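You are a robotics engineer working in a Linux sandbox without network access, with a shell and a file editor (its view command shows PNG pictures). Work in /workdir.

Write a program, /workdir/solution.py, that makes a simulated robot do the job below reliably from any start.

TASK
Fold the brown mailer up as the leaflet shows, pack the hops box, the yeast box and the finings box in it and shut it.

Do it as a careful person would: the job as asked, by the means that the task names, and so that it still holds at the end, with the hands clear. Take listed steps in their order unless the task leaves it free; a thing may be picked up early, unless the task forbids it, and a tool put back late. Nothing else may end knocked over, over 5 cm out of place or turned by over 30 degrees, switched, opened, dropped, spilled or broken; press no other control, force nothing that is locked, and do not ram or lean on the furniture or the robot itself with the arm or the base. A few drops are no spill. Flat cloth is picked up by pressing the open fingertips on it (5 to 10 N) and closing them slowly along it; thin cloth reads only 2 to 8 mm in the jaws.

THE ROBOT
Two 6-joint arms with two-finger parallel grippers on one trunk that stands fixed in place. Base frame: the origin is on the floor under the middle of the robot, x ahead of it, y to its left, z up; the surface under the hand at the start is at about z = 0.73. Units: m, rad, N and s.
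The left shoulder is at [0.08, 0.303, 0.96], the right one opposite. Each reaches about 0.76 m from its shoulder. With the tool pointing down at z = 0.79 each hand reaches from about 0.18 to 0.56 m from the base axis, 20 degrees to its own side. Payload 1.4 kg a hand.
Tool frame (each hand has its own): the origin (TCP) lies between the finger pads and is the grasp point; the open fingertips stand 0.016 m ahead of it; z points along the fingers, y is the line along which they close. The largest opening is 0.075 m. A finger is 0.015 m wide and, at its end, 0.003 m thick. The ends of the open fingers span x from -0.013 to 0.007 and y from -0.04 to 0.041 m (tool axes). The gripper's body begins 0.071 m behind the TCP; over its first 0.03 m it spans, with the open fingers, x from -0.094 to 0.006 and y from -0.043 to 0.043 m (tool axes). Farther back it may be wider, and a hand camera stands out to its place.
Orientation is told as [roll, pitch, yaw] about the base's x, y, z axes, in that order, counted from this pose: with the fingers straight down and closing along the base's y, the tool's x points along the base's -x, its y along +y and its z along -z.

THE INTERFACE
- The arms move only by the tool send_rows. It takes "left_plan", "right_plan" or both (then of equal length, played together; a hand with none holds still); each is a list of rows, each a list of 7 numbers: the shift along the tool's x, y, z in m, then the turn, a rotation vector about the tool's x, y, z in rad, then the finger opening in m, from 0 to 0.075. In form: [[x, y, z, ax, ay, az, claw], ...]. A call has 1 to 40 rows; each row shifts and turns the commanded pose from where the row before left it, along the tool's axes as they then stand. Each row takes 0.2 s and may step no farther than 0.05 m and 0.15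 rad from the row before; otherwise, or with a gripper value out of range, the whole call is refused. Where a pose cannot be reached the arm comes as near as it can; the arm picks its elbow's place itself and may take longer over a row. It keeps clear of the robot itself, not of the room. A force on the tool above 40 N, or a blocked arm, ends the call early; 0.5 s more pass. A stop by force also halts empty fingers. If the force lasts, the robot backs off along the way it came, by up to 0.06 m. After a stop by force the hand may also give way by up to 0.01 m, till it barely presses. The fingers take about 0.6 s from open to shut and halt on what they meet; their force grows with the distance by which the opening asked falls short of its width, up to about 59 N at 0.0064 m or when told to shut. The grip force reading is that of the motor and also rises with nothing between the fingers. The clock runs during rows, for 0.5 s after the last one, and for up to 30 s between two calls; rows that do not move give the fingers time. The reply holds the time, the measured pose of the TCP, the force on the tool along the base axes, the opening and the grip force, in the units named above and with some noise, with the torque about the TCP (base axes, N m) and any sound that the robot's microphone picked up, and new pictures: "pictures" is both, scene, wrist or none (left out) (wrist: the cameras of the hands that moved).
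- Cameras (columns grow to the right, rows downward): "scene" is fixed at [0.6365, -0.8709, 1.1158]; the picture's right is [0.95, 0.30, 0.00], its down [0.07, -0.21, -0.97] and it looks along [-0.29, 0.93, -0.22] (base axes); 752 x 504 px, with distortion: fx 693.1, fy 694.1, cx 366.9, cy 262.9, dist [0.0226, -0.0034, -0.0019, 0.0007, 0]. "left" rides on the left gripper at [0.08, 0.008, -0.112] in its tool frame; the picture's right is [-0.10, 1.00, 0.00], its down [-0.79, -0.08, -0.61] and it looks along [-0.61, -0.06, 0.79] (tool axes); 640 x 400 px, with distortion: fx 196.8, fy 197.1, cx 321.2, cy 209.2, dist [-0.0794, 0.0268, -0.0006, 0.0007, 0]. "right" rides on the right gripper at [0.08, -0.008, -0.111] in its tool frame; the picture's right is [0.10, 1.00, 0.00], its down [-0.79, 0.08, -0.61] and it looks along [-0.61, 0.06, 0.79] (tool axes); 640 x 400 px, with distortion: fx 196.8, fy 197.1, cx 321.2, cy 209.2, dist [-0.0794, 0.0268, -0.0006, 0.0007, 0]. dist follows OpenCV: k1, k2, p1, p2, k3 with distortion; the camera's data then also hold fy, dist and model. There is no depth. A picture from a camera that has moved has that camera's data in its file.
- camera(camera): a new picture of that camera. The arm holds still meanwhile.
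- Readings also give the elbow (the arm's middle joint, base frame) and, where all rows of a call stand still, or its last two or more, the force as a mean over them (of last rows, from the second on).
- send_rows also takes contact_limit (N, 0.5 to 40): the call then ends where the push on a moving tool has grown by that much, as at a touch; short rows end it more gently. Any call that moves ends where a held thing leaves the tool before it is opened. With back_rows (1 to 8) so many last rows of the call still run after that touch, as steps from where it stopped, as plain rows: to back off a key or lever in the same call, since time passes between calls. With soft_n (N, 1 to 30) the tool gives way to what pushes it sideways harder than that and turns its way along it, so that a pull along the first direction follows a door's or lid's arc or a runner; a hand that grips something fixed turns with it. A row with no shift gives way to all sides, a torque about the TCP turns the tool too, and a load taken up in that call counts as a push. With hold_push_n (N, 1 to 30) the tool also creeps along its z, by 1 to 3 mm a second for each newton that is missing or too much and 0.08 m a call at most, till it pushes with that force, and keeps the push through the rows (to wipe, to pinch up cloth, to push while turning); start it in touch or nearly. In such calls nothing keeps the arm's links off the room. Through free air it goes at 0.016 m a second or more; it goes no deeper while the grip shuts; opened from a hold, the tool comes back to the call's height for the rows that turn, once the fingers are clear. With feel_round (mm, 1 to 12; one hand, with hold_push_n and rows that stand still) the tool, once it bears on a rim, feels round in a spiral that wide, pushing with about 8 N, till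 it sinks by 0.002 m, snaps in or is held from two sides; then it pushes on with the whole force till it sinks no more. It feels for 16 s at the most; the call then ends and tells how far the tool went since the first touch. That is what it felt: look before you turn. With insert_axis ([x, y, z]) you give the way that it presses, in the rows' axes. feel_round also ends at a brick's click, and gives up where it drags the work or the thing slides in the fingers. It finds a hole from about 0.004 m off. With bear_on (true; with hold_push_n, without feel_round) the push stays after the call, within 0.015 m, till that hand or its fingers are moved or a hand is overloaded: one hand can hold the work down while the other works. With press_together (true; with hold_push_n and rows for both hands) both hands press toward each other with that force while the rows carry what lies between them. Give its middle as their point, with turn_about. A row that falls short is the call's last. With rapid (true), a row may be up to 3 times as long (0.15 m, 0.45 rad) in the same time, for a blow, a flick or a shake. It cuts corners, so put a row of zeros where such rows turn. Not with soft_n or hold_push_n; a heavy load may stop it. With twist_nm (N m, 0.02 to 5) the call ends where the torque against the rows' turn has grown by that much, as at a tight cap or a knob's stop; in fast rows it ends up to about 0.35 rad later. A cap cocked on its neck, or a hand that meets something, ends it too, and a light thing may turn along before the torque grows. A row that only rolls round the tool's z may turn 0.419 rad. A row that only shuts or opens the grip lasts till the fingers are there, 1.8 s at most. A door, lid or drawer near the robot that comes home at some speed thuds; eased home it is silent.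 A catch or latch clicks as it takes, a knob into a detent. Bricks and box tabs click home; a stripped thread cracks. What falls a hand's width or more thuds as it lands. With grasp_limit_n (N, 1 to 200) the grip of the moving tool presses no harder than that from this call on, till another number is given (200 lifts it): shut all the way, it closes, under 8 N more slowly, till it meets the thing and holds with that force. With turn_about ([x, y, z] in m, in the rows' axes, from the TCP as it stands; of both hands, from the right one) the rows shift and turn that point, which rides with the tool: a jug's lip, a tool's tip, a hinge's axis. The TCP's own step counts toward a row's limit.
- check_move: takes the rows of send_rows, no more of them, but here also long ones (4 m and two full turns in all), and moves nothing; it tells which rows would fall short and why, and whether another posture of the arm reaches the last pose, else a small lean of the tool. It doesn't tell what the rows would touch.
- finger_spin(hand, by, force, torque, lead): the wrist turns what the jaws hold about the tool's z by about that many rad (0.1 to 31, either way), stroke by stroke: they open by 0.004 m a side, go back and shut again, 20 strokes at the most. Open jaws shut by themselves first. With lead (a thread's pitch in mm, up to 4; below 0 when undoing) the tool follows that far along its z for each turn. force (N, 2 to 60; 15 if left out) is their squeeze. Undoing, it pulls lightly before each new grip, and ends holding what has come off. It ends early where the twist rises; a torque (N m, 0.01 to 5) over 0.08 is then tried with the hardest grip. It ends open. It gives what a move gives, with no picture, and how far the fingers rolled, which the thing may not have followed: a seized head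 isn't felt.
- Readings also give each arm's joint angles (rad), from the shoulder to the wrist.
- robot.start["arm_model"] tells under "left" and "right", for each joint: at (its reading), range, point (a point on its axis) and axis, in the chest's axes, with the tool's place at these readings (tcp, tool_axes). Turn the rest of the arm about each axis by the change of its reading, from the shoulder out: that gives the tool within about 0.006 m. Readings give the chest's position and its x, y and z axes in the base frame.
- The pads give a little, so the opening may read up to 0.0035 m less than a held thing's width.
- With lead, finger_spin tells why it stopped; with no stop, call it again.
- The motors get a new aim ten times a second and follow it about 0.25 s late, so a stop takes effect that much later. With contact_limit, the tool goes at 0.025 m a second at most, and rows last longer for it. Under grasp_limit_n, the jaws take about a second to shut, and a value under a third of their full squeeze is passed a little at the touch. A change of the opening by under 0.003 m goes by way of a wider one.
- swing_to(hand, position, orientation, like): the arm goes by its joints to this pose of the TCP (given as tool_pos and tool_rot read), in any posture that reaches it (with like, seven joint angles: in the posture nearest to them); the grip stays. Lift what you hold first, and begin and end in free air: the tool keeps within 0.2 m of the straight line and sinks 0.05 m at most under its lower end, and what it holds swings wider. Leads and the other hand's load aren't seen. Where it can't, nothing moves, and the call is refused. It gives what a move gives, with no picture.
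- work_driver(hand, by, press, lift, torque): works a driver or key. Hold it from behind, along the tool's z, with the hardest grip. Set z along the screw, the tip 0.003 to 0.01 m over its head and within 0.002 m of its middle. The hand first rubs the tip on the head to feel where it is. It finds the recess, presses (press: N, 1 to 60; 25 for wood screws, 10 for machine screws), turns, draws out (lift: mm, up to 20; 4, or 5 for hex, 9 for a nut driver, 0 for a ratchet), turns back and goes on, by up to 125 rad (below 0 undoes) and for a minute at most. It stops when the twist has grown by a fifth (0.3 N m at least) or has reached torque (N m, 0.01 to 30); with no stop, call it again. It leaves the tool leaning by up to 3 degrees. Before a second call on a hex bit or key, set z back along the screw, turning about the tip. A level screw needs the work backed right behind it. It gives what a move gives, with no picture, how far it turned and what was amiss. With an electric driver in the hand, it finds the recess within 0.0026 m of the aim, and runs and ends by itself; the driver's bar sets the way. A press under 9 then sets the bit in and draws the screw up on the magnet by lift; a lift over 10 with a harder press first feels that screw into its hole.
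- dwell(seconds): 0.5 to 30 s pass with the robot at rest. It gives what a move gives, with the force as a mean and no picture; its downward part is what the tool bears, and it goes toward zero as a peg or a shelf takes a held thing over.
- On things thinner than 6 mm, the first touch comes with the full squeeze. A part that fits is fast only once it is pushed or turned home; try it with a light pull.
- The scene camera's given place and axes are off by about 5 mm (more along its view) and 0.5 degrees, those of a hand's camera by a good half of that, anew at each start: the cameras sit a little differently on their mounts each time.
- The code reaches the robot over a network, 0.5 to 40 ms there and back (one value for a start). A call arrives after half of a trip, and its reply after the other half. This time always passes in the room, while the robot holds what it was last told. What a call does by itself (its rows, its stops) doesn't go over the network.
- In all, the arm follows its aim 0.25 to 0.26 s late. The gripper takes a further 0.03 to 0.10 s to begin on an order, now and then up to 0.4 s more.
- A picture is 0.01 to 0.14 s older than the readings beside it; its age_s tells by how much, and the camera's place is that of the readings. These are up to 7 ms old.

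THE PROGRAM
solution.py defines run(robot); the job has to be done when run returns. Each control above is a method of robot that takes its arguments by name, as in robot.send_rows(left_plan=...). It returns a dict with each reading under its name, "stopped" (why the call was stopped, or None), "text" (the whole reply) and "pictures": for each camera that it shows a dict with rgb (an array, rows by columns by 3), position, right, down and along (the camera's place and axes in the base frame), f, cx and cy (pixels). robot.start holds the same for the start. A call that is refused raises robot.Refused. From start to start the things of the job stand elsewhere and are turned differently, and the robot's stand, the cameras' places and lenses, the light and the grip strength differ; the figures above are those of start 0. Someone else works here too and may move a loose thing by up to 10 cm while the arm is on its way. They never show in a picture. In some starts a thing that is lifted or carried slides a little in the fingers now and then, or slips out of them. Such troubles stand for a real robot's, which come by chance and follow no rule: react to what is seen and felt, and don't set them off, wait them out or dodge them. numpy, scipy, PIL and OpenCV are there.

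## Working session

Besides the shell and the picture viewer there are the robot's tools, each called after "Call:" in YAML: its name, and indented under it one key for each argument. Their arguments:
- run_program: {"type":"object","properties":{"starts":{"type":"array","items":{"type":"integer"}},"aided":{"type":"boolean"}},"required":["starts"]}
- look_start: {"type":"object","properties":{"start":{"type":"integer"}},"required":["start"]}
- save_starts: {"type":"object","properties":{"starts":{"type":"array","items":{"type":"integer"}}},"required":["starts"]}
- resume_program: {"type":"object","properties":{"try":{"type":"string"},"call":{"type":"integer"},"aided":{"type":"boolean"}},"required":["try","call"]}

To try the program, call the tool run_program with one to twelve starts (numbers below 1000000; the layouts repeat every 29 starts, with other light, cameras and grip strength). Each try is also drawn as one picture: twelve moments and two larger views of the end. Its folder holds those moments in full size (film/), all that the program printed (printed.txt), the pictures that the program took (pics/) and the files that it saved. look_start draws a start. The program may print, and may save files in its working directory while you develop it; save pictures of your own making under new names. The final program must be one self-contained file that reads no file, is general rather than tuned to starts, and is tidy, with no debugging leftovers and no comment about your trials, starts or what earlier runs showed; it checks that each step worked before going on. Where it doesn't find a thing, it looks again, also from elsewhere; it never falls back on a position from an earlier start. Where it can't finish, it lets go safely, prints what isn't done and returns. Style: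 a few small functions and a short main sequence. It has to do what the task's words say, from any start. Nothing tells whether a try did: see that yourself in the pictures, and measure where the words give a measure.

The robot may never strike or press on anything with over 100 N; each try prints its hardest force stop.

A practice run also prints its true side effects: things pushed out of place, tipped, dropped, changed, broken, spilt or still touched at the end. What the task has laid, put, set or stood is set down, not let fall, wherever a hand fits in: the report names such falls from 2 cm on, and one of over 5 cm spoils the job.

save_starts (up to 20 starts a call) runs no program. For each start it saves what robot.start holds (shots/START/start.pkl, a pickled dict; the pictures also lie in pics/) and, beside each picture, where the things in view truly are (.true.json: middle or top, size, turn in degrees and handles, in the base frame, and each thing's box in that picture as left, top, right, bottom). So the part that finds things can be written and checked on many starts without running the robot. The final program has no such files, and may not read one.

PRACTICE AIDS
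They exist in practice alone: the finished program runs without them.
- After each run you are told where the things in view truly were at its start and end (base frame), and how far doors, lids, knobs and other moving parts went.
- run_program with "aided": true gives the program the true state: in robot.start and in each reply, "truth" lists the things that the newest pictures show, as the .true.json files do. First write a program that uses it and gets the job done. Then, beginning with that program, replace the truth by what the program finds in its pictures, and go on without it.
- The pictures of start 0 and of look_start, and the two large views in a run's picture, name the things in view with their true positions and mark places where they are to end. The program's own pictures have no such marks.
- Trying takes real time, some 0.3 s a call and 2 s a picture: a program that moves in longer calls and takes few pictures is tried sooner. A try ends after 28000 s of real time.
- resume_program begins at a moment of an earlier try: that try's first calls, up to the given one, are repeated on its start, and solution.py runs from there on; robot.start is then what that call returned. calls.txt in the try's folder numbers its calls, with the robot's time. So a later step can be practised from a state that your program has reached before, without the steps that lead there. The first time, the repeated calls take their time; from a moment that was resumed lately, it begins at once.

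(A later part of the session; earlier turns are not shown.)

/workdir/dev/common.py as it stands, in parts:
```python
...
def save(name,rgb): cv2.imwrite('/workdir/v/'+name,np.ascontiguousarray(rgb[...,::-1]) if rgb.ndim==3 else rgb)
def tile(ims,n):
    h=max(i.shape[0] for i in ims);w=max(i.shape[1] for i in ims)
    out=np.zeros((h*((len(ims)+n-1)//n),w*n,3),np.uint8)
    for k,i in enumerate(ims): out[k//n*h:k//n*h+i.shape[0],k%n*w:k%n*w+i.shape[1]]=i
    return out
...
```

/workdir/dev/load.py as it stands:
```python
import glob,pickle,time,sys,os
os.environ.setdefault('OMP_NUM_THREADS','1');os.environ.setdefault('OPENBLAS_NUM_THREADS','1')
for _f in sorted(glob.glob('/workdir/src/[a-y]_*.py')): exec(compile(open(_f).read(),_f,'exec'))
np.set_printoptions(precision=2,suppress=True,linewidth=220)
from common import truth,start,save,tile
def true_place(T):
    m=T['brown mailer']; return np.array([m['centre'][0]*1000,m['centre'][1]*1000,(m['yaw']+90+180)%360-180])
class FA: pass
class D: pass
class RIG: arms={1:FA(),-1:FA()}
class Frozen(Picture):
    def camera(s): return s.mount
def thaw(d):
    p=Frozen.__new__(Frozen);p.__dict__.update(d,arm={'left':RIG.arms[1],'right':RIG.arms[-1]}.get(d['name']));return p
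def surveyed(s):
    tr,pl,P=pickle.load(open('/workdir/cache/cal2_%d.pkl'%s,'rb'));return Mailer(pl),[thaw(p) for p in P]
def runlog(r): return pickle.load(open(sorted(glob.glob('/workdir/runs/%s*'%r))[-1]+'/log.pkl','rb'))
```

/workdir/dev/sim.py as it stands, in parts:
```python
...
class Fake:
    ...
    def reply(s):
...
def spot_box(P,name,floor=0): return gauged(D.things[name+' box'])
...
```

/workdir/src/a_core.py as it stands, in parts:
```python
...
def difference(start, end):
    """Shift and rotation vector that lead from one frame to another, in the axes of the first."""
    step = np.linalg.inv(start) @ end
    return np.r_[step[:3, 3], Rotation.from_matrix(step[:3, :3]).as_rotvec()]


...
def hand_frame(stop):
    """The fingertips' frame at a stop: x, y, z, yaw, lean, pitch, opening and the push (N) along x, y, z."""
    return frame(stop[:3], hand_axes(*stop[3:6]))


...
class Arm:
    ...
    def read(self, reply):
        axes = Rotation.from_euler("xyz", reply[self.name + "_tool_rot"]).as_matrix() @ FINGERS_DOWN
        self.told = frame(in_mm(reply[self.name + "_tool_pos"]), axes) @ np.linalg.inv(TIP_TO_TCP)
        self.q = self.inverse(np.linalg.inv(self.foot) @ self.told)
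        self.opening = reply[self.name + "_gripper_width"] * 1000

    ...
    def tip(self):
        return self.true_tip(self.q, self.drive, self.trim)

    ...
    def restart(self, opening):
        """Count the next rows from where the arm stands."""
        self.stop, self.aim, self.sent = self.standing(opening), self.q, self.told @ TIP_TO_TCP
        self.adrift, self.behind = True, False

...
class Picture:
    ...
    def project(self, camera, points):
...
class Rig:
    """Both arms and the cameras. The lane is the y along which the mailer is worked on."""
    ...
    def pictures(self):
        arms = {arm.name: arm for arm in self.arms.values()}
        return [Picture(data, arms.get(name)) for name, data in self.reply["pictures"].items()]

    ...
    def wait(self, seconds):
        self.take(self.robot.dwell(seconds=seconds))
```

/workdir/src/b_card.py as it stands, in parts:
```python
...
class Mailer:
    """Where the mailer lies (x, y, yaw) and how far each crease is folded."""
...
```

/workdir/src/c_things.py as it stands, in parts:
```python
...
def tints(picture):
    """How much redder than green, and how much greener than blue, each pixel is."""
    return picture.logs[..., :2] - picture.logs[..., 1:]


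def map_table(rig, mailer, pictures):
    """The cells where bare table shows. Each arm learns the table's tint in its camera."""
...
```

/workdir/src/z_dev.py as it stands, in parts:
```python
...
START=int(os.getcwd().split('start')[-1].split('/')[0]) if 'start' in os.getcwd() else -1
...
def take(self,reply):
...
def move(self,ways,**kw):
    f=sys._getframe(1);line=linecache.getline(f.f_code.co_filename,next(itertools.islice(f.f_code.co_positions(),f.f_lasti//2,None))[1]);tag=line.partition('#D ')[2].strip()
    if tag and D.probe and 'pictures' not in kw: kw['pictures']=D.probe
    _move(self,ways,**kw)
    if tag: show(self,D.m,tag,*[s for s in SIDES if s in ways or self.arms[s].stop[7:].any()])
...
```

Call:
run_program:
  starts: [0,4,12,17]
  aided: true

```text
start 0: the program ran to its end; ended at 196 s after 59 calls; force stops 0; side effects: none; picture: runs/061_start0/film.png
truly, at the start (base frame, m): brown mailer middle [0.25, 0.151, 0.731], turned -47.0 degrees; hops box middle [0.127, 0.484, 0.738], turned -101.0 degrees; brown mailer inside top [0.253, 0.154, 0.733], turned -47.0 degrees; yeast box middle [0.581, 0.18, 0.738], turned -151.0 degrees; finings box middle [0.608, 0.26, 0.738], turned 143.0 degrees; brown mailer right front ear middle [0.265, -0.003, 0.731], turned to -0.0 degrees (shut 90.0, open 0.0); brown mailer right outer wall middle [0.341, 0.054, 0.731], turned to 0.0 degrees (shut 90.0, open 0.0); brown mailer right wall top middle [0.367, 0.027, 0.731], turned to 0.0 degrees (shut 90.0, open 0.0); brown mailer front wall middle [0.181, 0.085, 0.731], turned to 0.0 degrees (shut 90.0, open 0.0); brown mailer right inner wall middle [0.393, -0.001, 0.731], turned to 0.0 degrees (shut 90.0, open 0.0); brown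 mailer left lid wing middle [0.312, 0.364, 0.731], turned to 0.0 degrees (shut 90.0, open 0.0); brown mailer right back ear middle [0.403, 0.127, 0.731], turned to 0.0 degrees (shut 90.0, open 0.0); brown mailer left back ear middle [0.235, 0.305, 0.731], turned to 0.0 degrees (shut 90.0, open 0.0); brown mailer lid middle [0.389, 0.281, 0.731], turned to -0.0 degrees (shut 90.0, open 0.0); brown mailer back wall middle [0.32, 0.217, 0.731], turned to -0.0 degrees (shut 90.0, open 0.0); brown mailer tuck flap middle [0.455, 0.344, 0.731], turned to -0.0 degrees (shut 90.0, open 0.0)
truly, at the end (base frame, m): brown mailer middle [0.25, 0.151, 0.731], turned -47.0 degrees; hops box middle [0.127, 0.484, 0.738], turned -101.0 degrees; brown mailer inside top [0.253, 0.154, 0.733], turned -47.0 degrees; yeast box middle [0.581, 0.18, 0.738], turned -151.0 degrees; finings box middle [0.608, 0.26, 0.738], turned 143.0 degrees; brown mailer left lid wing middle [0.312, 0.364, 0.731], turned to 0.0 degrees (shut 90.0, open 0.0); brown mailer left back ear middle [0.235, 0.305, 0.731], turned to 0.0 degrees (shut 90.0, open 0.0); brown mailer lid middle [0.389, 0.281, 0.731], turned to -0.0 degrees (shut 90.0, open 0.0); brown mailer tuck flap middle [0.455, 0.344, 0.731], turned to -0.0 degrees (shut 90.0, open 0.0); brown mailer back wall middle [0.32, 0.217, 0.731], turned to -0.0 degrees (shut 90.0, open 0.0); leaflet middle [0.546, 0.526, 0.863], turned -46.0 degrees; brown mailer left outer wall middle [0.159, 0.248, 0.731], turned to 0.0 degrees (shut 90.0, open 0.0); brown mailer left wall top middle [0.133, 0.276, 0.731], turned to 0.0 degrees (shut 90.0, open 0.0); brown mailer left inner wall middle [0.108, 0.303, 0.731], turned to 0.0 degrees (shut 90.0, open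 0.0); brown mailer right front ear middle [0.265, -0.003, 0.731], turned to -0.0 degrees (shut 90.0, open 0.0); brown mailer right inner wall middle [0.393, -0.001, 0.731], turned to 0.0 degrees (shut 90.0, open 0.0)
truly, parts that move: brown mailer right front ear turns from 90 (shut) to 0 (open) degrees: -0 at the start, -0 to -0 on the way, -0 at the end; brown mailer right outer wall turns from 90 (shut) to 0 (open) degrees: 0 at the start, 0 to 0 on the way, 0 at the end; brown mailer right wall top turns from 90 (shut) to 0 (open) degrees: 0 at the start, 0 to 0 on the way, 0 at the end; brown mailer front wall turns from 90 (shut) to 0 (open) degrees: 0 at the start, 0 to 0 on the way, 0 at the end; brown mailer right inner wall turns from 90 (shut) to 0 (open) degrees: 0 at the start, 0 to 0 on the way, 0 at the end; brown mailer left lid wing turns from 90 (shut) to 0 (open) degrees: 0 at the start, 0 to 0 on the way, 0 at the end; brown mailer right back ear turns from 90 (shut) to 0 (open) degrees: 0 at the start, 0 to 0 on the way, 0 at the end; brown mailer left back ear turns from 90 (shut) to 0 (open) degrees: 0 at the start, 0 to 0 on the way, 0 at the end
Stopped because the hops box cannot be picked up. Not done: folding the mailer, packing the hops box, packing the finings box, packing the yeast box, shutting it.

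start 4: the program ran to its end; ended at 624 s after 198 calls; force stops 2, the hardest at 41 N; side effects: hops box was dropped, not set down; finings box was dropped, not set down; hops box was let fall 9 cm into its place; finings box was let fall 7 cm into its place; picture: runs/061_start4/film.png
truly, at the start (base frame, m): brown mailer middle [0.37, -0.076, 0.731], turned -103.0 degrees; hops box middle [0.61, 0.166, 0.738], turned -99.0 degrees; brown mailer inside top [0.374, -0.077, 0.733], turned -103.0 degrees; yeast box middle [0.548, -0.344, 0.738], turned 30.0 degrees; finings box middle [0.657, -0.34, 0.738], turned 70.0 degrees; brown mailer left front ear middle [0.305, 0.065, 0.731], turned to -0.0 degrees (shut 90.0, open 0.0); brown mailer front wall middle [0.277, -0.054, 0.731], turned to 0.0 degrees (shut 90.0, open 0.0); brown mailer right inner wall middle [0.324, -0.279, 0.731], turned to 0.0 degrees (shut 90.0, open 0.0); brown mailer right wall top middle [0.332, -0.242, 0.731], turned to 0.0 degrees (shut 90.0, open 0.0); brown mailer left outer wall middle [0.4, 0.054, 0.731], turned to 0.0 degrees (shut 90.0, open 0.0); brown mailer right outer wall middle [0.34, -0.205, 0.731], turned to 0.0 degrees (shut 90.0, open 0.0); brown mailer left wall top middle [0.408, 0.091, 0.731], turned to 0.0 degrees (shut 90.0, open 0.0); brown mailer right back ear middle [0.435, -0.216, 0.731], turned to 0.0 degrees (shut 90.0, open 0.0); brown mailer left inner wall middle [0.417, 0.127, 0.731], turned to 0.0 degrees (shut 90.0, open 0.0); brown mailer right front ear middle [0.25, -0.174, 0.731], turned to -0.0 degrees (shut 90.0, open 0.0); brown mailer left back ear middle [0.49, 0.023, 0.731], turned to 0.0 degrees (shut 90.0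, open 0.0)
truly, at the end (base frame, m): brown mailer middle [0.376, 0.036, 0.731], turned -89.0 degrees; hops box middle [0.372, -0.029, 0.741], turned 1.0 degrees; brown mailer inside top [0.38, 0.036, 0.733], turned -89.0 degrees; yeast box middle [0.548, -0.343, 0.738], turned 30.0 degrees; finings box middle [0.361, -0.045, 0.769], turned 1.0 degrees; brown mailer left lid wing middle [0.445, 0.15, 0.86], turned to 1.4 degrees (shut 90.0, open 0.0); brown mailer right lid wing middle [0.45, -0.075, 0.86], turned to -0.4 degrees (shut 90.0, open 0.0); brown mailer tuck flap middle [0.456, 0.038, 0.95], turned to 0.8 degrees (shut 90.0, open 0.0); brown mailer left wall top middle [0.374, 0.131, 0.801], turned to 79.2 degrees (shut 90.0, open 0.0); brown mailer left back ear middle [0.41, 0.132, 0.767], turned to 89.5 degrees (shut 90.0, open 0.0); brown mailer lid middle [0.448, 0.038, 0.86], turned to -0.4 degrees (shut 90.0, open 0.0); brown mailer left outer wall middle [0.374, 0.135, 0.766], turned to 89.7 degrees (shut 90.0, open 0.0); brown mailer left inner wall middle [0.374, 0.128, 0.768], turned to 100.1 degrees (shut 90.0, open 0.0); brown mailer right wall top middle [0.377, -0.059, 0.8], turned to 93.4 degrees (shut 90.0, open 0.0); brown mailer left front ear middle [0.337, 0.131, 0.767], turned to 89.5 degrees (shut 90.0, open 0.0); brown mailer right back ear middle [0.414, -0.058, 0.767], turned to 89.5 degrees (shut 90.0, open 0.0)
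truly, parts that move: brown mailer left front ear turns from 90 (shut) to 0 (open) degrees: -0 at the start, -9.2 to 158.2 on the way, 89.5 at the end; brown mailer front wall turns from 90 (shut) to 0 (open) degrees: 0 at the start, 0 to 140.7 on the way, 85.3 at the end; brown mailer right inner wall turns from 90 (shut) to 0 (open) degrees: 0 at the start, 0 to 111.7 on the way, 86 at the end; brown mailer right wall top turns from 90 (shut) to 0 (open) degrees: 0 at the start, -0.6 to 95 on the way, 93.4 at the end; brown mailer left outer wall turns from 90 (shut) to 0 (open) degrees: 0 at the start, 0 to 90.6 on the way, 89.7 at the end; brown mailer right outer wall turns from 90 (shut) to 0 (open) degrees: 0 at the start, -0.1 to 90.5 on the way, 89.6 at the end; brown mailer left wall top turns from 90 (shut) to 0 (open) degrees: 0 at the start, 0 to 88.7 on the way, 79.2 at the end; brown mailer right back ear turns from 90 (shut) to 0 (open) degrees: 0 at the start, 0 to 157.4 on the way, 89.5 at the end
Stopped because the finings box is not to be seen. Not done: packing the finings box, packing the yeast box, shutting it.

start 12: the program ran to its end; ended at 779 s after 250 calls; force stops 1, the hardest at 44 N; side effects: none; picture: runs/061_start12/film.png
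truly, at the start (base frame, m): brown mailer middle [0.265, -0.025, 0.731], turned -107.0 degrees; hops box middle [0.497, 0.172, 0.738], turned -174.0 degrees; brown mailer inside top [0.269, -0.026, 0.733], turned -107.0 degrees; yeast box middle [0.539, -0.261, 0.738], turned 59.0 degrees; finings box middle [0.267, -0.353, 0.738], turned -37.0 degrees; brown mailer front wall middle [0.173, 0.003, 0.731], turned to 0.0 degrees (shut 90.0, open 0.0); brown mailer left outer wall middle [0.303, 0.102, 0.731], turned to 0.0 degrees (shut 90.0, open 0.0); brown mailer back wall middle [0.357, -0.053, 0.731], turned to -0.0 degrees (shut 90.0, open 0.0); brown mailer left front ear middle [0.21, 0.12, 0.731], turned to -0.0 degrees (shut 90.0, open 0.0); brown mailer left back ear middle [0.391, 0.065, 0.731], turned to 0.0 degrees (shut 90.0, open 0.0); brown mailer left wall top middle [0.314, 0.139, 0.731], turned to 0.0 degrees (shut 90.0, open 0.0); brown mailer right back ear middle [0.32, -0.17, 0.731], turned to 0.0 degrees (shut 90.0, open 0.0); brown mailer right lid wing middle [0.415, -0.188, 0.731], turned to 0.0 degrees (shut 90.0, open 0.0); brown mailer right outer wall middle [0.226, -0.152, 0.731], turned to 0.0 degrees (shut 90.0, open 0.0); brown mailer right front ear middle [0.139, -0.115, 0.731], turned to -0.0 degrees (shut 90.0, open 0.0); brown mailer left inner wall middle [0.325, 0.174, 0.731], turned to 0.0 degrees (shut 90.0, open 0.0)
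truly, at the end (base frame, m): brown mailer middle [0.4, 0.033, 0.731], turned -118.0 degrees; hops box middle [0.421, 0.088, 0.741], turned 148.0 degrees; yeast box middle [0.385, 0.036, 0.741], turned -28.0 degrees; finings box middle [0.359, -0.015, 0.741], turned -29.0 degrees; brown mailer right lid wing middle [0.376, -0.073, 0.854], turned to 44.8 degrees (shut 90.0, open 0.0); brown mailer right wall top middle [0.355, -0.051, 0.801], turned to 86.3 degrees (shut 90.0, open 0.0); brown mailer left lid wing middle [0.472, 0.111, 0.854], turned to 52.7 degrees (shut 90.0, open 0.0); brown mailer left wall top middle [0.444, 0.118, 0.801], turned to 87.7 degrees (shut 90.0, open 0.0); brown mailer left front ear middle [0.413, 0.134, 0.766], turned to 89.5 degrees (shut 90.0, open 0.0); brown mailer right outer wall middle [0.354, -0.054, 0.766], turned to 89.6 degrees (shut 90.0, open 0.0); brown mailer right inner wall middle [0.357, -0.047, 0.767], turned to 93.0 degrees (shut 90.0, open 0.0); brown mailer tuck flap middle [0.423, 0.021, 0.947], turned to -4.9 degrees (shut 90.0, open 0.0); brown mailer front wall middle [0.344, 0.063, 0.766], turned to 86.8 degrees (shut 90.0, open 0.0); brown mailer left outer wall middle [0.446, 0.12, 0.766], turned to 89.6 degrees (shut 90.0, open 0.0); brown mailer left inner wall middle [0.443, 0.114, 0.767], turned to 91.7 degrees (shut 90.0, open 0.0); brown mailer lid middle [0.441, 0.011, 0.858], turned to 15.5 degrees (shut 90.0, open 0.0)
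truly, parts that move: brown mailer front wall turns from 90 (shut) to 0 (open) degrees: 0 at the start, 0 to 146.1 on the way, 86.8 at the end; brown mailer left outer wall turns from 90 (shut) to 0 (open) degrees: 0 at the start, 0 to 90.3 on the way, 89.6 at the end; brown mailer back wall turns from 90 (shut) to 0 (open) degrees: -0 at the start, -0 to 91.7 on the way, 89.3 at the end; brown mailer left front ear turns from 90 (shut) to 0 (open) degrees: -0 at the start, -22.3 to 159.4 on the way, 89.5 at the end; brown mailer left back ear turns from 90 (shut) to 0 (open) degrees: 0 at the start, -3.6 to 157.3 on the way, 89.6 at the end; brown mailer left wall top turns from 90 (shut) to 0 (open) degrees: 0 at the start, 0 to 98.4 on the way, 87.7 at the end; brown mailer right back ear turns from 90 (shut) to 0 (open) degrees: 0 at the start, -3.6 to 154.8 on the way, 89.6 at the end; brown mailer right lid wing turns from 90 (shut) to 0 (open) degrees: 0 at the start, -1.3 to 94.9 on the way, 44.8 at the end
The mailer is folded, packed and shut.

start 17: the program ran to its end; ended at 157 s after 42 calls; force stops 0; side effects: none; picture: runs/061_start17/film.png
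truly, at the start (base frame, m): brown mailer middle [0.393, -0.004, 0.731], turned -126.0 degrees; hops box middle [0.641, 0.252, 0.738], turned 26.0 degrees; brown mailer inside top [0.396, -0.007, 0.733], turned -126.0 degrees; yeast box middle [0.52, -0.299, 0.738], turned -11.0 degrees; finings box middle [0.686, -0.301, 0.738], turned -73.0 degrees; brown mailer front wall middle [0.315, 0.052, 0.731], turned to 0.0 degrees (shut 90.0, open 0.0); brown mailer right inner wall middle [0.271, -0.173, 0.731], turned to 0.0 degrees (shut 90.0, open 0.0); brown mailer right back ear middle [0.398, -0.159, 0.731], turned to 0.0 degrees (shut 90.0, open 0.0); brown mailer right wall top middle [0.293, -0.143, 0.731], turned to 0.0 degrees (shut 90.0, open 0.0); brown mailer right outer wall middle [0.315, -0.112, 0.731], turned to 0.0 degrees (shut 90.0, open 0.0); brown mailer left front ear middle [0.388, 0.15, 0.731], turned to -0.0 degrees (shut 90.0, open 0.0); brown mailer right lid wing middle [0.482, -0.208, 0.731], turned to 0.0 degrees (shut 90.0, open 0.0); brown mailer left outer wall middle [0.471, 0.104, 0.731], turned to 0.0 degrees (shut 90.0, open 0.0); brown mailer right front ear middle [0.244, -0.048, 0.731], turned to -0.0 degrees (shut 90.0, open 0.0); brown mailer left wall top middle [0.493, 0.134, 0.731], turned to 0.0 degrees (shut 90.0, open 0.0); brown mailer back wall middle [0.471, -0.061, 0.731], turned to -0.0 degrees (shut 90.0, open 0.0)
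truly, at the end (base frame, m): brown mailer middle [0.393, -0.004, 0.731], turned -126.0 degrees; hops box middle [0.641, 0.252, 0.738], turned 26.0 degrees; brown mailer inside top [0.396, -0.007, 0.733], turned -126.0 degrees; yeast box middle [0.519, -0.3, 0.738], turned -11.0 degrees; finings box middle [0.686, -0.301, 0.738], turned -73.0 degrees; brown mailer right inner wall middle [0.271, -0.173, 0.731], turned to 0.0 degrees (shut 90.0, open 0.0); brown mailer right wall top middle [0.293, -0.143, 0.731], turned to 0.0 degrees (shut 90.0, open 0.0); brown mailer left front ear middle [0.388, 0.15, 0.731], turned to -0.0 degrees (shut 90.0, open 0.0); brown mailer right back ear middle [0.398, -0.159, 0.731], turned to 0.0 degrees (shut 90.0, open 0.0); brown mailer right outer wall middle [0.315, -0.112, 0.731], turned to 0.0 degrees (shut 90.0, open 0.0); brown mailer right lid wing middle [0.482, -0.208, 0.731], turned to 0.0 degrees (shut 90.0, open 0.0); brown mailer front wall middle [0.315, 0.052, 0.731], turned to 0.0 degrees (shut 90.0, open 0.0); brown mailer left inner wall middle [0.515, 0.164, 0.731], turned to 0.0 degrees (shut 90.0, open 0.0); brown mailer left wall top middle [0.493, 0.134, 0.731], turned to 0.0 degrees (shut 90.0, open 0.0); folded green t-shirt middle [0.457, -0.545, 0.759], turned -89.0 degrees; brown mailer left outer wall middle [0.471, 0.104, 0.731], turned to 0.0 degrees (shut 90.0, open 0.0)
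truly, parts that move: brown mailer front wall turns from 90 (shut) to 0 (open) degrees: 0 at the start, 0 to 0 on the way, 0 at the end; brown mailer right inner wall turns from 90 (shut) to 0 (open) degrees: 0 at the start, 0 to 0 on the way, 0 at the end; brown mailer right back ear turns from 90 (shut) to 0 (open) degrees: 0 at the start, 0 to 0 on the way, 0 at the end; brown mailer right wall top turns from 90 (shut) to 0 (open) degrees: 0 at the start, 0 to 0 on the way, 0 at the end; brown mailer right outer wall turns from 90 (shut) to 0 (open) degrees: 0 at the start, 0 to 0 on the way, 0 at the end; brown mailer left front ear turns from 90 (shut) to 0 (open) degrees: -0 at the start, -0 to -0 on the way, -0 at the end; brown mailer right lid wing turns from 90 (shut) to 0 (open) degrees: 0 at the start, 0 to 0 on the way, 0 at the end; brown mailer left outer wall turns from 90 (shut) to 0 (open) degrees: 0 at the start, 0 to 0 on the way, 0 at the end
Stopped because the finings box cannot be picked up. Not done: folding the mailer, packing the hops box, packing the finings box, packing the yeast box, shutting it.
```

```bash
cd /workdir; tail -n 4 runs/061*/printed.txt; wc -l runs/061*/notes.txt
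```

```text
==> runs/061_start0/printed.txt <==
Stopped because the hops box cannot be picked up. Not done: folding the mailer, packing the hops box, packing the finings box, packing the yeast box, shutting it.

==> runs/061_start12/printed.txt <==
The mailer is folded, packed and shut.

==> runs/061_start17/printed.txt <==
Stopped because the finings box cannot be picked up. Not done: folding the mailer, packing the hops box, packing the finings box, packing the yeast box, shutting it.

==> runs/061_start4/printed.txt <==
Stopped because the finings box is not to be seen. Not done: packing the finings box, packing the yeast box, shutting it.
    9 runs/061_start0/notes.txt
  123 runs/061_start12/notes.txt
    9 runs/061_start17/notes.txt
   79 runs/061_start4/notes.txt
  220 total
```

```bash
cd /workdir; ./nt 061_start0; ./nt 061_start17; cd dev; cat > t19.py <<'E'
exec(open('load.py').read())
ims=[]
for s,name in eval(sys.argv[2]):
    m,P=surveyed(s);map_table(RIG,m,P);k=0
    for e in runlog('%s_start%d'%(sys.argv[1],s)):
        if len(e['pictures'])==1 and e['pictures'][0]['name']!='scene' and k<2:
            p=thaw(e['pictures'][0]);k+=1
            spot_box([p],name);print(e['n'],p.name,[(f[0].round(),round(f[1],1)) for f in D.fits[1:]]);ims.append(p.rgb)
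save('a.png',tile(ims,2))
E
python t19.py 061 "((0,'hops'),(17,'finings'))"
```

```text
16 calibrated 19 0.58 2.22
21 lane 305 80
21 park hops [128 484 80] [350 480 32] 0.0
22 hops None err None [128 484 5 80 0 5 72]
28 hops None err None [128 485 5 80 0 5 72]
34 hops None err None [128 485 5 80 0 5 72]
40 hops None err None [128 485 5 80 0 5 72]
46 hops None err None [128 485 5 80 0 5 72]
52 hops None err None [128 485 5 80 0 5 72]
16 calibrated 28 0.53 1.58
16 lane 325 0
16 park finings [ 700 -304 109] [ 660 -305 0] 0.020832971656091104
17 finings None err None [ 700 -304 5 -47 0 -50 75]
21 finings None err None [ 699 -303 7 -49 5 -45 75]
25 finings None err None [ 700 -303 7 -48 5 -45 75]
29 finings None err None [ 700 -304 7 -50 5 -50 75]
33 finings None err None [ 700 -304 5 -47 0 -50 75]
37 finings None err None [ 699 -304 5 -47 0 -50 75]
22 left [(array([135., 507.,  45.]), np.float64(12.1))]
28 left [(array([137., 507.,   4.]), np.float64(11.6))]
17 right [(array([ 656., -287.,   93.]), np.float64(5.9))]
21 right [(array([ 655., -281.,   99.]), np.float64(7.2))]
```

View /workdir/v/a.png

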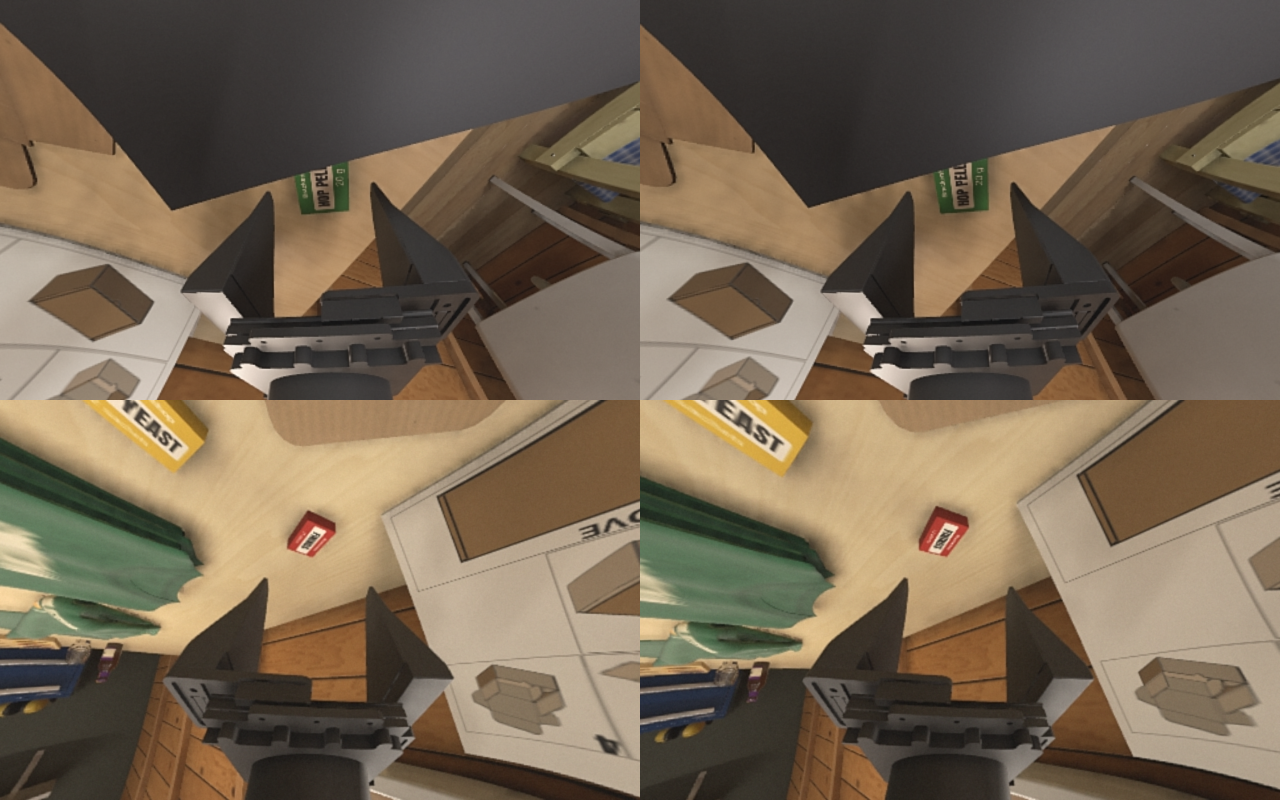

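```bash
cd /workdir/dev; cat > t23.py <<'E'
exec(open('load.py').read())
m,P=surveyed(17);map_table(RIG,m,P)
e=[e for e in runlog('061_start17') if e['n']==17][0];p=thaw(e['pictures'][0])
red,yellow=np.moveaxis(tints(p)-p.arm.table_tint,2,0);mask=red-np.maximum(yellow,0)>0.24
sl=np.s_[100:170,275:350]
g=lambda a:np.uint8(np.clip(np.stack([a]*3,-1),0,255))
ims=[p.rgb[sl],g(mask[sl]*255),g(red[sl]*200),g(128+yellow[sl]*300)]
save('a.png',tile([cv2.resize(i,None,fx=4,fy=4,interpolation=0) for i in ims],4))
cam=p.camera();print(cam[:3,3],e['tips'][-1][:3,3],e['stops'][-1],p.project(cam,np.array([700,-304,8.])),p.project(cam,np.array([656,-287,8.])))
E
python t23.py; grep -v "^$" ../runs/061_start17/calls.txt | sed -n 16,19p
```

```text
[ 544.181  -170.9512  162.7628] [ 638.8416 -259.7007   88.6631] [ 654.7555 -256.0993   94.      -46.7436    0.      -28.       75.        0.        0.        0.    ] [326.289  161.9294] [312.2988 136.2042]
16 51.8 s send_rows
17 61.4 s send_rows
18 66.9 s send_rows
19 69.4 s send_rows
```

View /workdir/v/a.png

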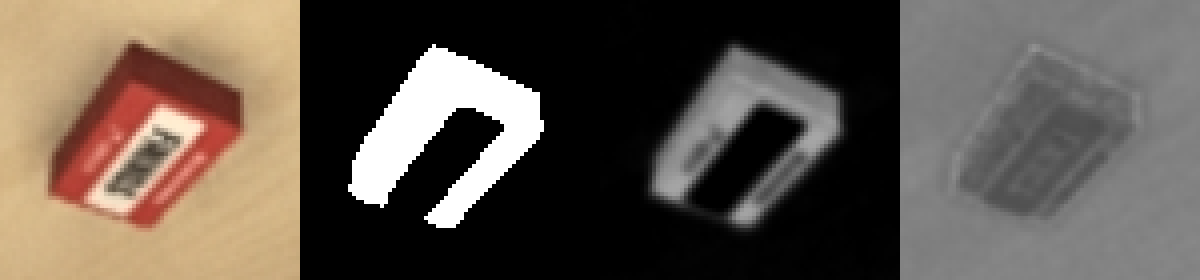

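```bash
cd /workdir/dev; python - <<'E'
exec(open('load.py').read())
print(surveyed(17)[0].place)
for r in ('061_start17','061_start4','061_start12'):
  for e in runlog(r):
    if len(e['pictures'])==1 and e['pictures'][0]['name']!='scene' or r[-2:]=='17' and e['n'] in (18,19,20):
        s=-1 if not e['pictures'] or len(e['pictures'])>1 else {'left':1,'right':-1}[e['pictures'][0]['name']];d=difference(hand_frame(e['stops'][s]),e['tips'][s])
        print(r,e['n'],e['stops'][s][:6].round(),d[:3].round(1),np.degrees(d[3:]).round(1))
E
cat ../runs/061_start17/pics/*right.json | tail -c 600; ls ../runs/061_start17/pics | tail -3
```

```text
[405.0706  -4.8232 -35.9167]
061_start17 17 [ 655. -256.   94.  -47.    0.  -28.] [  9.8 -14.1   0.8] [-1.1 -0.7 -0.4]
061_start17 18 [ 330. -290.  170.   35.    0.  -10.] [-4.1 -2.1  1.7] [ 0.  -1.1  0.4]
061_start17 19 [ 480. -260.  190.    0.    0.  -25.] [ 1.6 -0.5  0.3] [-0.   0.2  0. ]
061_start17 20 [ 330. -290.  170.   35.    0.  -10.] [0.5 0.1 0.3] [-0.1 -0.2  0.2]
061_start17 21 [ 666. -264.   84.  -49.    5.  -28.] [  9.7 -12.    3.4] [ 0.1  0.1 -0.5]
061_start17 25 [ 666. -265.   84.  -48.    5.  -28.] [ 7.2 -8.4  2.4] [-0.6 -0.4 -0.5]
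061_start17 29 [ 657. -253.   94.  -50.    5.  -28.] [ 7.5 -8.6  3.4] [-0.   0.1 -0.2]
061_start17 33 [ 655. -255.   94.  -47.    0.  -28.] [ 16.9 -18.8   4.9] [ 0.1  0.3 -0.5]
061_start17 37 [ 655. -255.   94.  -47.    0.  -28.] [ 13.7 -14.8   2.4] [-0.8 -0.3 -0.6]
061_start4 17 [601. 168.  54. -99.   9. -28.] [-0.5  2.4 -0.7] [-0.7  0.2 -0.2]
061_start4 67 [ 295. -200.  190.   50.    0.  -35.] [ 0.   0.3 -0.8] [0.  0.  0.5]
061_start4 107 [295. 200. 190. -50.   0. -35.] [-0.5 -2.9  0. ] [-0.5  0.1 -0.9]
061_start4 113 [277. 200. 190. -50.   0. -35.] [-4.6 -1.6  0.5] [-0.8 -0.9 -0.6]
061_start4 130 [ 295. -200.  190.   50.    0.  -35.] [ 2.5 -0.5  1.4] [-0.1  0.3  0.1]
061_start4 136 [ 286. -201.  190.   50.    0.  -35.] [ 0.9 -0.4  2.7] [-0.2  0.  -0.1]
061_start4 150 [649. 255.  54.  -4.   0. -28.] [-12.6   0.9  -3. ] [-0.5 -2.9 -1. ]
061_start4 160 [ 635. -361.   64.   52.    0.  -28.] [ -6.3 -13.8  -0.7] [ 3.  -1.6 -0.5]
061_start4 162 [ 645. -369.   84.   49.    0.  -28.] [ 2.1  0.9 -0. ] [ 2.2 -1.3 -0.2]
061_start4 179 [ 355. -113.   50.    3.    0.  -25.] [-1.3 -1.9  0.4] [ 0.   0.2 -0.6]
061_start12 17 [507. 166.  50.   6.   0. -25.] [-0.6 -0.3 -1.1] [0.8 0.  0.8]
061_start12 65 [ 295. -200.  190.   50.    0.  -35.] [0.1 1.3 0.6] [-0.3 -0.   0.1]
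061_start12 105 [295. 200. 190. -50.   0. -35.] [-0.8  0.6  0.6] [-0.4  0.2 -0.2]
061_start12 111 [291. 205. 190. -50.   0. -35.] [-2.1  0.6  1.3] [ 0.  -0.2  0.1]
061_start12 128 [ 295. -200.  190.   50.    0.  -35.] [-0.3 -0.5 -0.6] [ 0.1 -0.1  0.3]
061_start12 134 [ 297. -199.  190.   50.    0.  -35.] [ 0.  -1.7  0.1] [ 0.1 -0.2 -0. ]
061_start12 145 [620. 215.  50.  -9.   0. -25.] [-6.9 -0.2 -2.2] [-0.3 -1.3 -0.3]
061_start12 155 [ 271. -357.   50.  -54.    0.  -25.] [ 0.  -0.2 -0.4] [-0.5 -0.1 -1.1]
061_start12 160 [ 269. -358.   50.  -55.    0.  -25.] [-5.1  2.1  1.4] [-0.7 -1.   0.5]
061_start12 175 [ 331. -178.   50.    6.    0.  -25.] [ 1.8 -0.4 -0.3] [0.1 0.4 0.1]
061_start12 177 [ 383. -178.   50.    6.    0.  -25.] [ 2.5 -1.  -1.5] [ 0.1  0.6 -0.4]
061_start12 187 [ 544. -267.   50.   58.    0.  -25.] [ 0.5 -1.  -0.6] [ 0.6 -0.   0.9]
07, 0], "model": "radial", "age_s": 0.026}{"position": [0.5307, -0.1633, 0.8888], "right": [0.6566, 0.7494, -0.0857], "down": [0.3623, -0.2136, 0.9073], "along": [0.6616, -0.6267, -0.4118], "f": 196.8, "cx": 321.2, "cy": 209.2, "fy": 197.1, "dist": [-0.0794, 0.0268, -0.0006, 0.0007, 0], "model": "radial", "age_s": 0.036}{"position": [0.3475, -0.2655, 1.0022], "right": [-0.0967, 0.9934, -0.0612], "down": [0.492, 0.1012, 0.8647], "along": [0.8652, 0.0535, -0.4985], "f": 196.8, "cx": 321.2, "cy": 209.2, "fy": 197.1, "dist": [-0.0794, 0.0268, -0.0006, 0.0007, 0], "model": "radial", "age_s": 0.045}059_left.png
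059_right.json
059_right.png
```

```bash
cd /workdir; ./nt 061_start4 | sed -n '1,8p;/^14[5-9]/,$p'; cat runs/061_start17/pics/017_right.json
```

```text
16 calibrated 28 0.57 1.99
16 lane 325 0
16 park hops [600 162 81] [655 255 -4] 11.0155029296875
17 hops [599 167 80] err [-2 2 -1] [600 162 8 -99 9 -30 72]
22 set l e[-1 0 4] w48 F9 g22 m [0 0 0] 
25 look t84 0.90 [362 -76 -13] err [1 1 0] 
28 dragged l e[ 0 -2 0] w0 F7 g39 r e[ 0 -12 0] w0 F14 g36 m [-51 69 12] 
30 look t96 0.85 [327 6 -1] err [-1 2 0] 
146 # heard: click, click
146 stroked r e[ 1 -2 1] w9 F19 g15 m [-3 0 0] FR=85 BA=85 LI=4 rt=80 ri=100
147 released r e[ 4 3 -2] w30 F3 g0 m [-3 0 0] FR=85 LI=4 lt=79 rt=79 ri=100
149 look t489 0.76 [364 9 2] err [-1 2 0] BA 83 LI 1 FR 85 ro 94(+5) rt 120(+41) ri 52(-48)
150 hops [647 256 -5] err [-8 2 -1] [655 255 5 -4 0 -30 72]
155 set l e[ 0 -2 5] w46 F9 g25 m [ 1 -2 0] FR=85 BA=85 lt=79 li=100 ri=100
158 look t518 0.76 [364 5 2] err [-1 -1 0] BA 85 LI -0 FR 85
159 hops [366 60 3] err [2 2 0] [364 5 2]
160 finings [ 678 -331 73] err [30 10 3] [ 648 -345 5 52 0 -35 75]
162 finings [ 680 -330 73] err [32 11 3] [ 678 -331 5 49 0 -45 75]
166 # right hand out of reach, row 15 (row 15: the arm would meet the robot's body; short by 0.024 m and 0.017 rad)
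167 # stopped in row 8 (right hand): the force on the tool passed its limit at 41 N (hand on the other arm)
167 interrupted put_in
168 # left hand out of reach, row 2 (row 2: joint 4 at its end (1 is at the shoulder); short by 0.009 m and 0.035 rad)
169 # right hand out of reach, row 5 (row 5: the arm would meet the robot's body; short by 0.018 m and 0.0 rad)
170 # right hand out of reach, row 2 (row 2: the arm would meet the robot's body; short by 0.008 m and 0.087 rad)
173 look t562 0.60 [364 6 2] err [-1 0 0] BA 83 LI 2 FR 87
174 finings None err None [364 6 2]
179 finings [ 355 -114 0] err [-3 1 -1] [ 355 -113 5 3 0 -25 62]
183 # the right forearm leant on something, up to 9 N
184 # the right forearm leant on something, up to 14 N / stopped in row 4 (right hand): the force on the tool passed its limit at 40 N ; the commanded
184 interrupted put_in
186 # the right forearm leant on something, up to 4 N
188 look t600 0.66 [366 36 2] BA 86 LI -1 FR 85
189 finings None err None [366 36 2]
{"position": [0.2039, -0.1477, 0.8821], "right": [0.0887, 0.9961, -0.0024], "down": [0.4703, -0.0398, 0.8816], "along": [0.878, -0.0794, -0.472], "f": 196.8, "cx": 321.2, "cy": 209.2, "fy": 197.1, "dist": [-0.0794, 0.0268, -0.0006, 0.0007, 0], "model": "radial", "age_s": 0.019}
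```

```bash
cd /workdir; cat >> src/z_dev.py <<'E'
def restore_cal(robot):
    rig=Rig(robot);tr,pl,P=pickle.load(open('/workdir/cache/cal2_%d.pkl'%START,'rb'));m=D.m=Mailer(pl)
    class Frozen(Picture):
        def camera(s): return s.mount
    Q=[]
    for d in P:
        p=Frozen.__new__(Frozen);p.__dict__.update(d,arm=rig.arms[1 if d['name']=='left' else -1]);Q.append(p)
    for s in SIDES: rig.arms[s].trim=tr[s];rig.arms[s].restart(75)
    return rig,m,Q,map_table(rig,m,Q)
E
cat > dev/x24.py <<'E'
def trial(robot):
    rig,m,Q,_=restore_cal(robot);a=rig.arms[-1];np.set_printoptions(precision=3)
    def see():
        rig.take(robot.camera(camera='right'));spot_box(rig.pictures(),'finings')
        print(np.array(rig.reply['right_joint angles']),a.q,a.tip[:3,3].round(),[(f[0].round(),round(f[1],1)) for f in D.fits[1:]])
    print(list(robot.start), a.q,a.tip[:3,3].round());print(a.trim)
    rig.wait(2);see()
    for st in ((655,-256,94,0,0,-28),(655,-256,94,-47,0,-28),(600,-256,120,-47,0,-28),(655,-340,94,47,0,-28)):
        rig.move({-1:[np.r_[st,75,0,0,0]]*5});see()
E
./mk x24
```

```text
(no output)
```

Call:
resume_program:
  try: "061_start17"
  call: 17

```text
start 17: the program ran to its end; ended at 64 s after 2 calls; force stops 0; side effects: none; picture: runs/062_start17/film.png
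truly, at the start (base frame, m): brown mailer middle [0.393, -0.004, 0.731], turned -126.0 degrees; hops box middle [0.641, 0.252, 0.738], turned 26.0 degrees; brown mailer inside top [0.396, -0.007, 0.733], turned -126.0 degrees; yeast box middle [0.52, -0.299, 0.738], turned -11.0 degrees; finings box middle [0.686, -0.301, 0.738], turned -73.0 degrees; brown mailer front wall middle [0.315, 0.052, 0.731], turned to 0.0 degrees (shut 90.0, open 0.0); brown mailer right inner wall middle [0.271, -0.173, 0.731], turned to 0.0 degrees (shut 90.0, open 0.0); brown mailer right back ear middle [0.398, -0.159, 0.731], turned to 0.0 degrees (shut 90.0, open 0.0); brown mailer right wall top middle [0.293, -0.143, 0.731], turned to 0.0 degrees (shut 90.0, open 0.0); brown mailer right outer wall middle [0.315, -0.112, 0.731], turned to 0.0 degrees (shut 90.0, open 0.0); brown mailer left front ear middle [0.388, 0.15, 0.731], turned to -0.0 degrees (shut 90.0, open 0.0); brown mailer right lid wing middle [0.482, -0.208, 0.731], turned to 0.0 degrees (shut 90.0, open 0.0); brown mailer left outer wall middle [0.471, 0.104, 0.731], turned to 0.0 degrees (shut 90.0, open 0.0); brown mailer right front ear middle [0.244, -0.048, 0.731], turned to -0.0 degrees (shut 90.0, open 0.0); brown mailer left wall top middle [0.493, 0.134, 0.731], turned to 0.0 degrees (shut 90.0, open 0.0); brown mailer back wall middle [0.471, -0.061, 0.731], turned to -0.0 degrees (shut 90.0, open 0.0)
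truly, at the end (base frame, m): brown mailer middle [0.393, -0.004, 0.731], turned -126.0 degrees; hops box middle [0.641, 0.252, 0.738], turned 26.0 degrees; brown mailer inside top [0.396, -0.007, 0.733], turned -126.0 degrees; yeast box middle [0.52, -0.299, 0.738], turned -11.0 degrees; finings box middle [0.686, -0.301, 0.738], turned -73.0 degrees; brown mailer tuck flap middle [0.621, -0.169, 0.731], turned to -0.0 degrees (shut 90.0, open 0.0); brown mailer right lid wing middle [0.482, -0.208, 0.731], turned to 0.0 degrees (shut 90.0, open 0.0); brown mailer lid middle [0.547, -0.116, 0.731], turned to -0.0 degrees (shut 90.0, open 0.0); brown mailer right back ear middle [0.398, -0.159, 0.731], turned to 0.0 degrees (shut 90.0, open 0.0); brown mailer left lid wing middle [0.614, -0.025, 0.731], turned to 0.0 degrees (shut 90.0, open 0.0); brown mailer back wall middle [0.471, -0.061, 0.731], turned to -0.0 degrees (shut 90.0, open 0.0); brown mailer left front ear middle [0.388, 0.15, 0.731], turned to -0.0 degrees (shut 90.0, open 0.0); brown mailer left inner wall middle [0.515, 0.164, 0.731], turned to 0.0 degrees (shut 90.0, open 0.0); leaflet middle [0.805, -0.008, 0.863], turned -88.0 degrees; brown mailer left wall top middle [0.493, 0.134, 0.731], turned to 0.0 degrees (shut 90.0, open 0.0); brown mailer left back ear middle [0.541, 0.04, 0.731], turned to 0.0 degrees (shut 90.0, open 0.0)
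truly, parts that move: brown mailer front wall turns from 90 (shut) to 0 (open) degrees: 0 at the start, 0 to 0 on the way, 0 at the end; brown mailer right inner wall turns from 90 (shut) to 0 (open) degrees: 0 at the start, 0 to 0 on the way, 0 at the end; brown mailer right back ear turns from 90 (shut) to 0 (open) degrees: 0 at the start, 0 to 0 on the way, 0 at the end; brown mailer right wall top turns from 90 (shut) to 0 (open) degrees: 0 at the start, 0 to 0 on the way, 0 at the end; brown mailer right outer wall turns from 90 (shut) to 0 (open) degrees: 0 at the start, 0 to 0 on the way, 0 at the end; brown mailer left front ear turns from 90 (shut) to 0 (open) degrees: -0 at the start, -0 to -0 on the way, -0 at the end; brown mailer right lid wing turns from 90 (shut) to 0 (open) degrees: 0 at the start, 0 to 0 on the way, 0 at the end; brown mailer left outer wall turns from 90 (shut) to 0 (open) degrees: 0 at the start, 0 to 0 on the way, 0 at the end
['stopped', 'text', 't', 'left_tool_pos', 'left_tool_rot', 'left_ft_force', 'left_ft_torque', 'left_gripper_width', 'left_finger_force', 'left_joint angles', 'left_elbow', 'right_tool_pos', 'right_tool_rot', 'right_ft_force', 'right_ft_torque', 'right_gripper_width', 'right_finger_force', 'right_joint angles', 'right_elbow', "right joints allow a turn about the tool's z of", 'chest position', 'chest axes', 'pictures', 'arm_model'] [0.15  1.298 0.363 1.198 1.984 0.877] [ 638. -259.   88.]
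[-0.007 -0.005 -0.001 -0.034 -0.022  0.007  2.453 -3.098 -3.595 -0.    -0.013 -0.     2.38   1.004  1.943 -0.002  0.002  0.003  0.008  0.004  0.01   0.002  0.002  0.002 -0.002 -0.001 -0.    -0.001 -0.    -0.002]
Traceback (most recent call last):
  File "solution.py", line 271, in take
    arm.read(reply)
    ~~~~~~~~^^^^^^^
  File "solution.py", line 189, in read
    axes = Rotation.from_euler("xyz", reply[self.name + "_tool_rot"]).as_matrix() @ FINGERS_DOWN
                                      ~~~~~^^^^^^^^^^^^^^^^^^^^^^^^^
KeyError: 'left_tool_rot'
```

```bash
cd /workdir; sed -i "s/rig.take(robot.camera(camera='right'))/rig.take(robot.send_rows(right_plan=[[0,0,0,0,0,0,0.075]],pictures='wrist'))/; s/print(list(robot.start), a.q,a.tip\[:3,3\].round());print(a.trim)/print(robot.start['right_joint angles'])/" dev/x24.py; ./mk x24
```

```text
(no output)
```

Call:
resume_program:
  try: "061_start17"
  call: 17

```text
start 17: the program ran to its end; ended at 79 s after 10 calls; force stops 0; side effects: none; picture: runs/063_start17/film.png
truly, at the start (base frame, m): brown mailer middle [0.393, -0.004, 0.731], turned -126.0 degrees; hops box middle [0.641, 0.252, 0.738], turned 26.0 degrees; brown mailer inside top [0.396, -0.007, 0.733], turned -126.0 degrees; yeast box middle [0.52, -0.299, 0.738], turned -11.0 degrees; finings box middle [0.686, -0.301, 0.738], turned -73.0 degrees; brown mailer front wall middle [0.315, 0.052, 0.731], turned to 0.0 degrees (shut 90.0, open 0.0); brown mailer right inner wall middle [0.271, -0.173, 0.731], turned to 0.0 degrees (shut 90.0, open 0.0); brown mailer right back ear middle [0.398, -0.159, 0.731], turned to 0.0 degrees (shut 90.0, open 0.0); brown mailer right wall top middle [0.293, -0.143, 0.731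], turned to 0.0 degrees (shut 90.0, open 0.0); brown mailer right outer wall middle [0.315, -0.112, 0.731], turned to 0.0 degrees (shut 90.0, open 0.0); brown mailer left front ear middle [0.388, 0.15, 0.731], turned to -0.0 degrees (shut 90.0, open 0.0); brown mailer right lid wing middle [0.482, -0.208, 0.731], turned to 0.0 degrees (shut 90.0, open 0.0); brown mailer left outer wall middle [0.471, 0.104, 0.731], turned to 0.0 degrees (shut 90.0, open 0.0); brown mailer right front ear middle [0.244, -0.048, 0.731], turned to -0.0 degrees (shut 90.0, open 0.0); brown mailer left wall top middle [0.493, 0.134, 0.731], turned to 0.0 degrees (shut 90.0, open 0.0); brown mailer back wall middle [0.471, -0.061, 0.731], turned to -0.0 degrees (shut 90.0, open 0.0)
truly, at the end (base frame, m): brown mailer middle [0.393, -0.004, 0.731], turned -126.0 degrees; hops box middle [0.641, 0.252, 0.738], turned 26.0 degrees; brown mailer inside top [0.396, -0.007, 0.733], turned -126.0 degrees; yeast box middle [0.52, -0.299, 0.738], turned -11.0 degrees; finings box middle [0.686, -0.301, 0.738], turned -73.0 degrees; brown mailer tuck flap middle [0.621, -0.169, 0.731], turned to -0.0 degrees (shut 90.0, open 0.0); brown mailer right lid wing middle [0.482, -0.208, 0.731], turned to 0.0 degrees (shut 90.0, open 0.0); brown mailer lid middle [0.547, -0.116, 0.731], turned to -0.0 degrees (shut 90.0, open 0.0); brown mailer left front ear middle [0.388, 0.15, 0.731], turned to -0.0 degrees (shut 90.0, open 0.0); folded green t-shirt middle [0.457, -0.545, 0.759], turned -89.0 degrees; folded green t-shirt middle [0.453, -0.543, 0.739], turned -91.0 degrees; brown mailer right back ear middle [0.398, -0.159, 0.731], turned to 0.0 degrees (shut 90.0, open 0.0); brown mailer left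 inner wall middle [0.515, 0.164, 0.731], turned to 0.0 degrees (shut 90.0, open 0.0); brown mailer left wall top middle [0.493, 0.134, 0.731], turned to 0.0 degrees (shut 90.0, open 0.0); brown mailer left outer wall middle [0.471, 0.104, 0.731], turned to 0.0 degrees (shut 90.0, open 0.0); brown mailer back wall middle [0.471, -0.061, 0.731], turned to -0.0 degrees (shut 90.0, open 0.0)
truly, parts that move: brown mailer front wall turns from 90 (shut) to 0 (open) degrees: 0 at the start, 0 to 0 on the way, 0 at the end; brown mailer right inner wall turns from 90 (shut) to 0 (open) degrees: 0 at the start, 0 to 0 on the way, 0 at the end; brown mailer right back ear turns from 90 (shut) to 0 (open) degrees: 0 at the start, 0 to 0 on the way, 0 at the end; brown mailer right wall top turns from 90 (shut) to 0 (open) degrees: 0 at the start, 0 to 0 on the way, 0 at the end; brown mailer right outer wall turns from 90 (shut) to 0 (open) degrees: 0 at the start, 0 to 0 on the way, 0 at the end; brown mailer left front ear turns from 90 (shut) to 0 (open) degrees: -0 at the start, -0 to -0 on the way, -0 at the end; brown mailer right lid wing turns from 90 (shut) to 0 (open) degrees: 0 at the start, 0 to 0 on the way, 0 at the end; brown mailer left outer wall turns from 90 (shut) to 0 (open) degrees: 0 at the start, 0 to 0 on the way, 0 at the end
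[0.15, 1.302, 0.0, 0.354, 1.203, 1.984, 0.878]
[0.15  1.306 0.    0.363 1.239 1.984 0.894] [0.151 1.309 0.357 1.243 1.984 0.894] [ 628. -259.   82.] [(array([ 707., -305.,  108.]), np.float64(0.8))]
[0.094 1.143 0.    0.672 0.913 1.646 0.093] [0.094 1.143 0.671 0.914 1.647 0.092] [ 644. -257.   90.] [(array([ 701., -303.,  107.]), np.float64(0.9))]
[0.154 1.318 0.    0.312 1.285 1.991 0.927] [0.154 1.312 0.324 1.279 1.992 0.928] [ 627. -259.   89.] [(array([ 702., -305.,  108.]), np.float64(0.9))]
[0.171 0.998 0.    0.813 1.105 1.995 0.944] [0.171 0.996 0.817 1.103 1.994 0.943] [ 596. -255.  120.] [(array([ 738., -316.,  107.]), np.float64(1.1))]
[-0.12   1.222  0.     0.518  1.155  1.211 -0.871] [-0.12   1.223  0.513  1.159  1.209 -0.872] [ 626. -337.   87.] [(array([ 702., -302.,  106.]), np.float64(0.9))]
```

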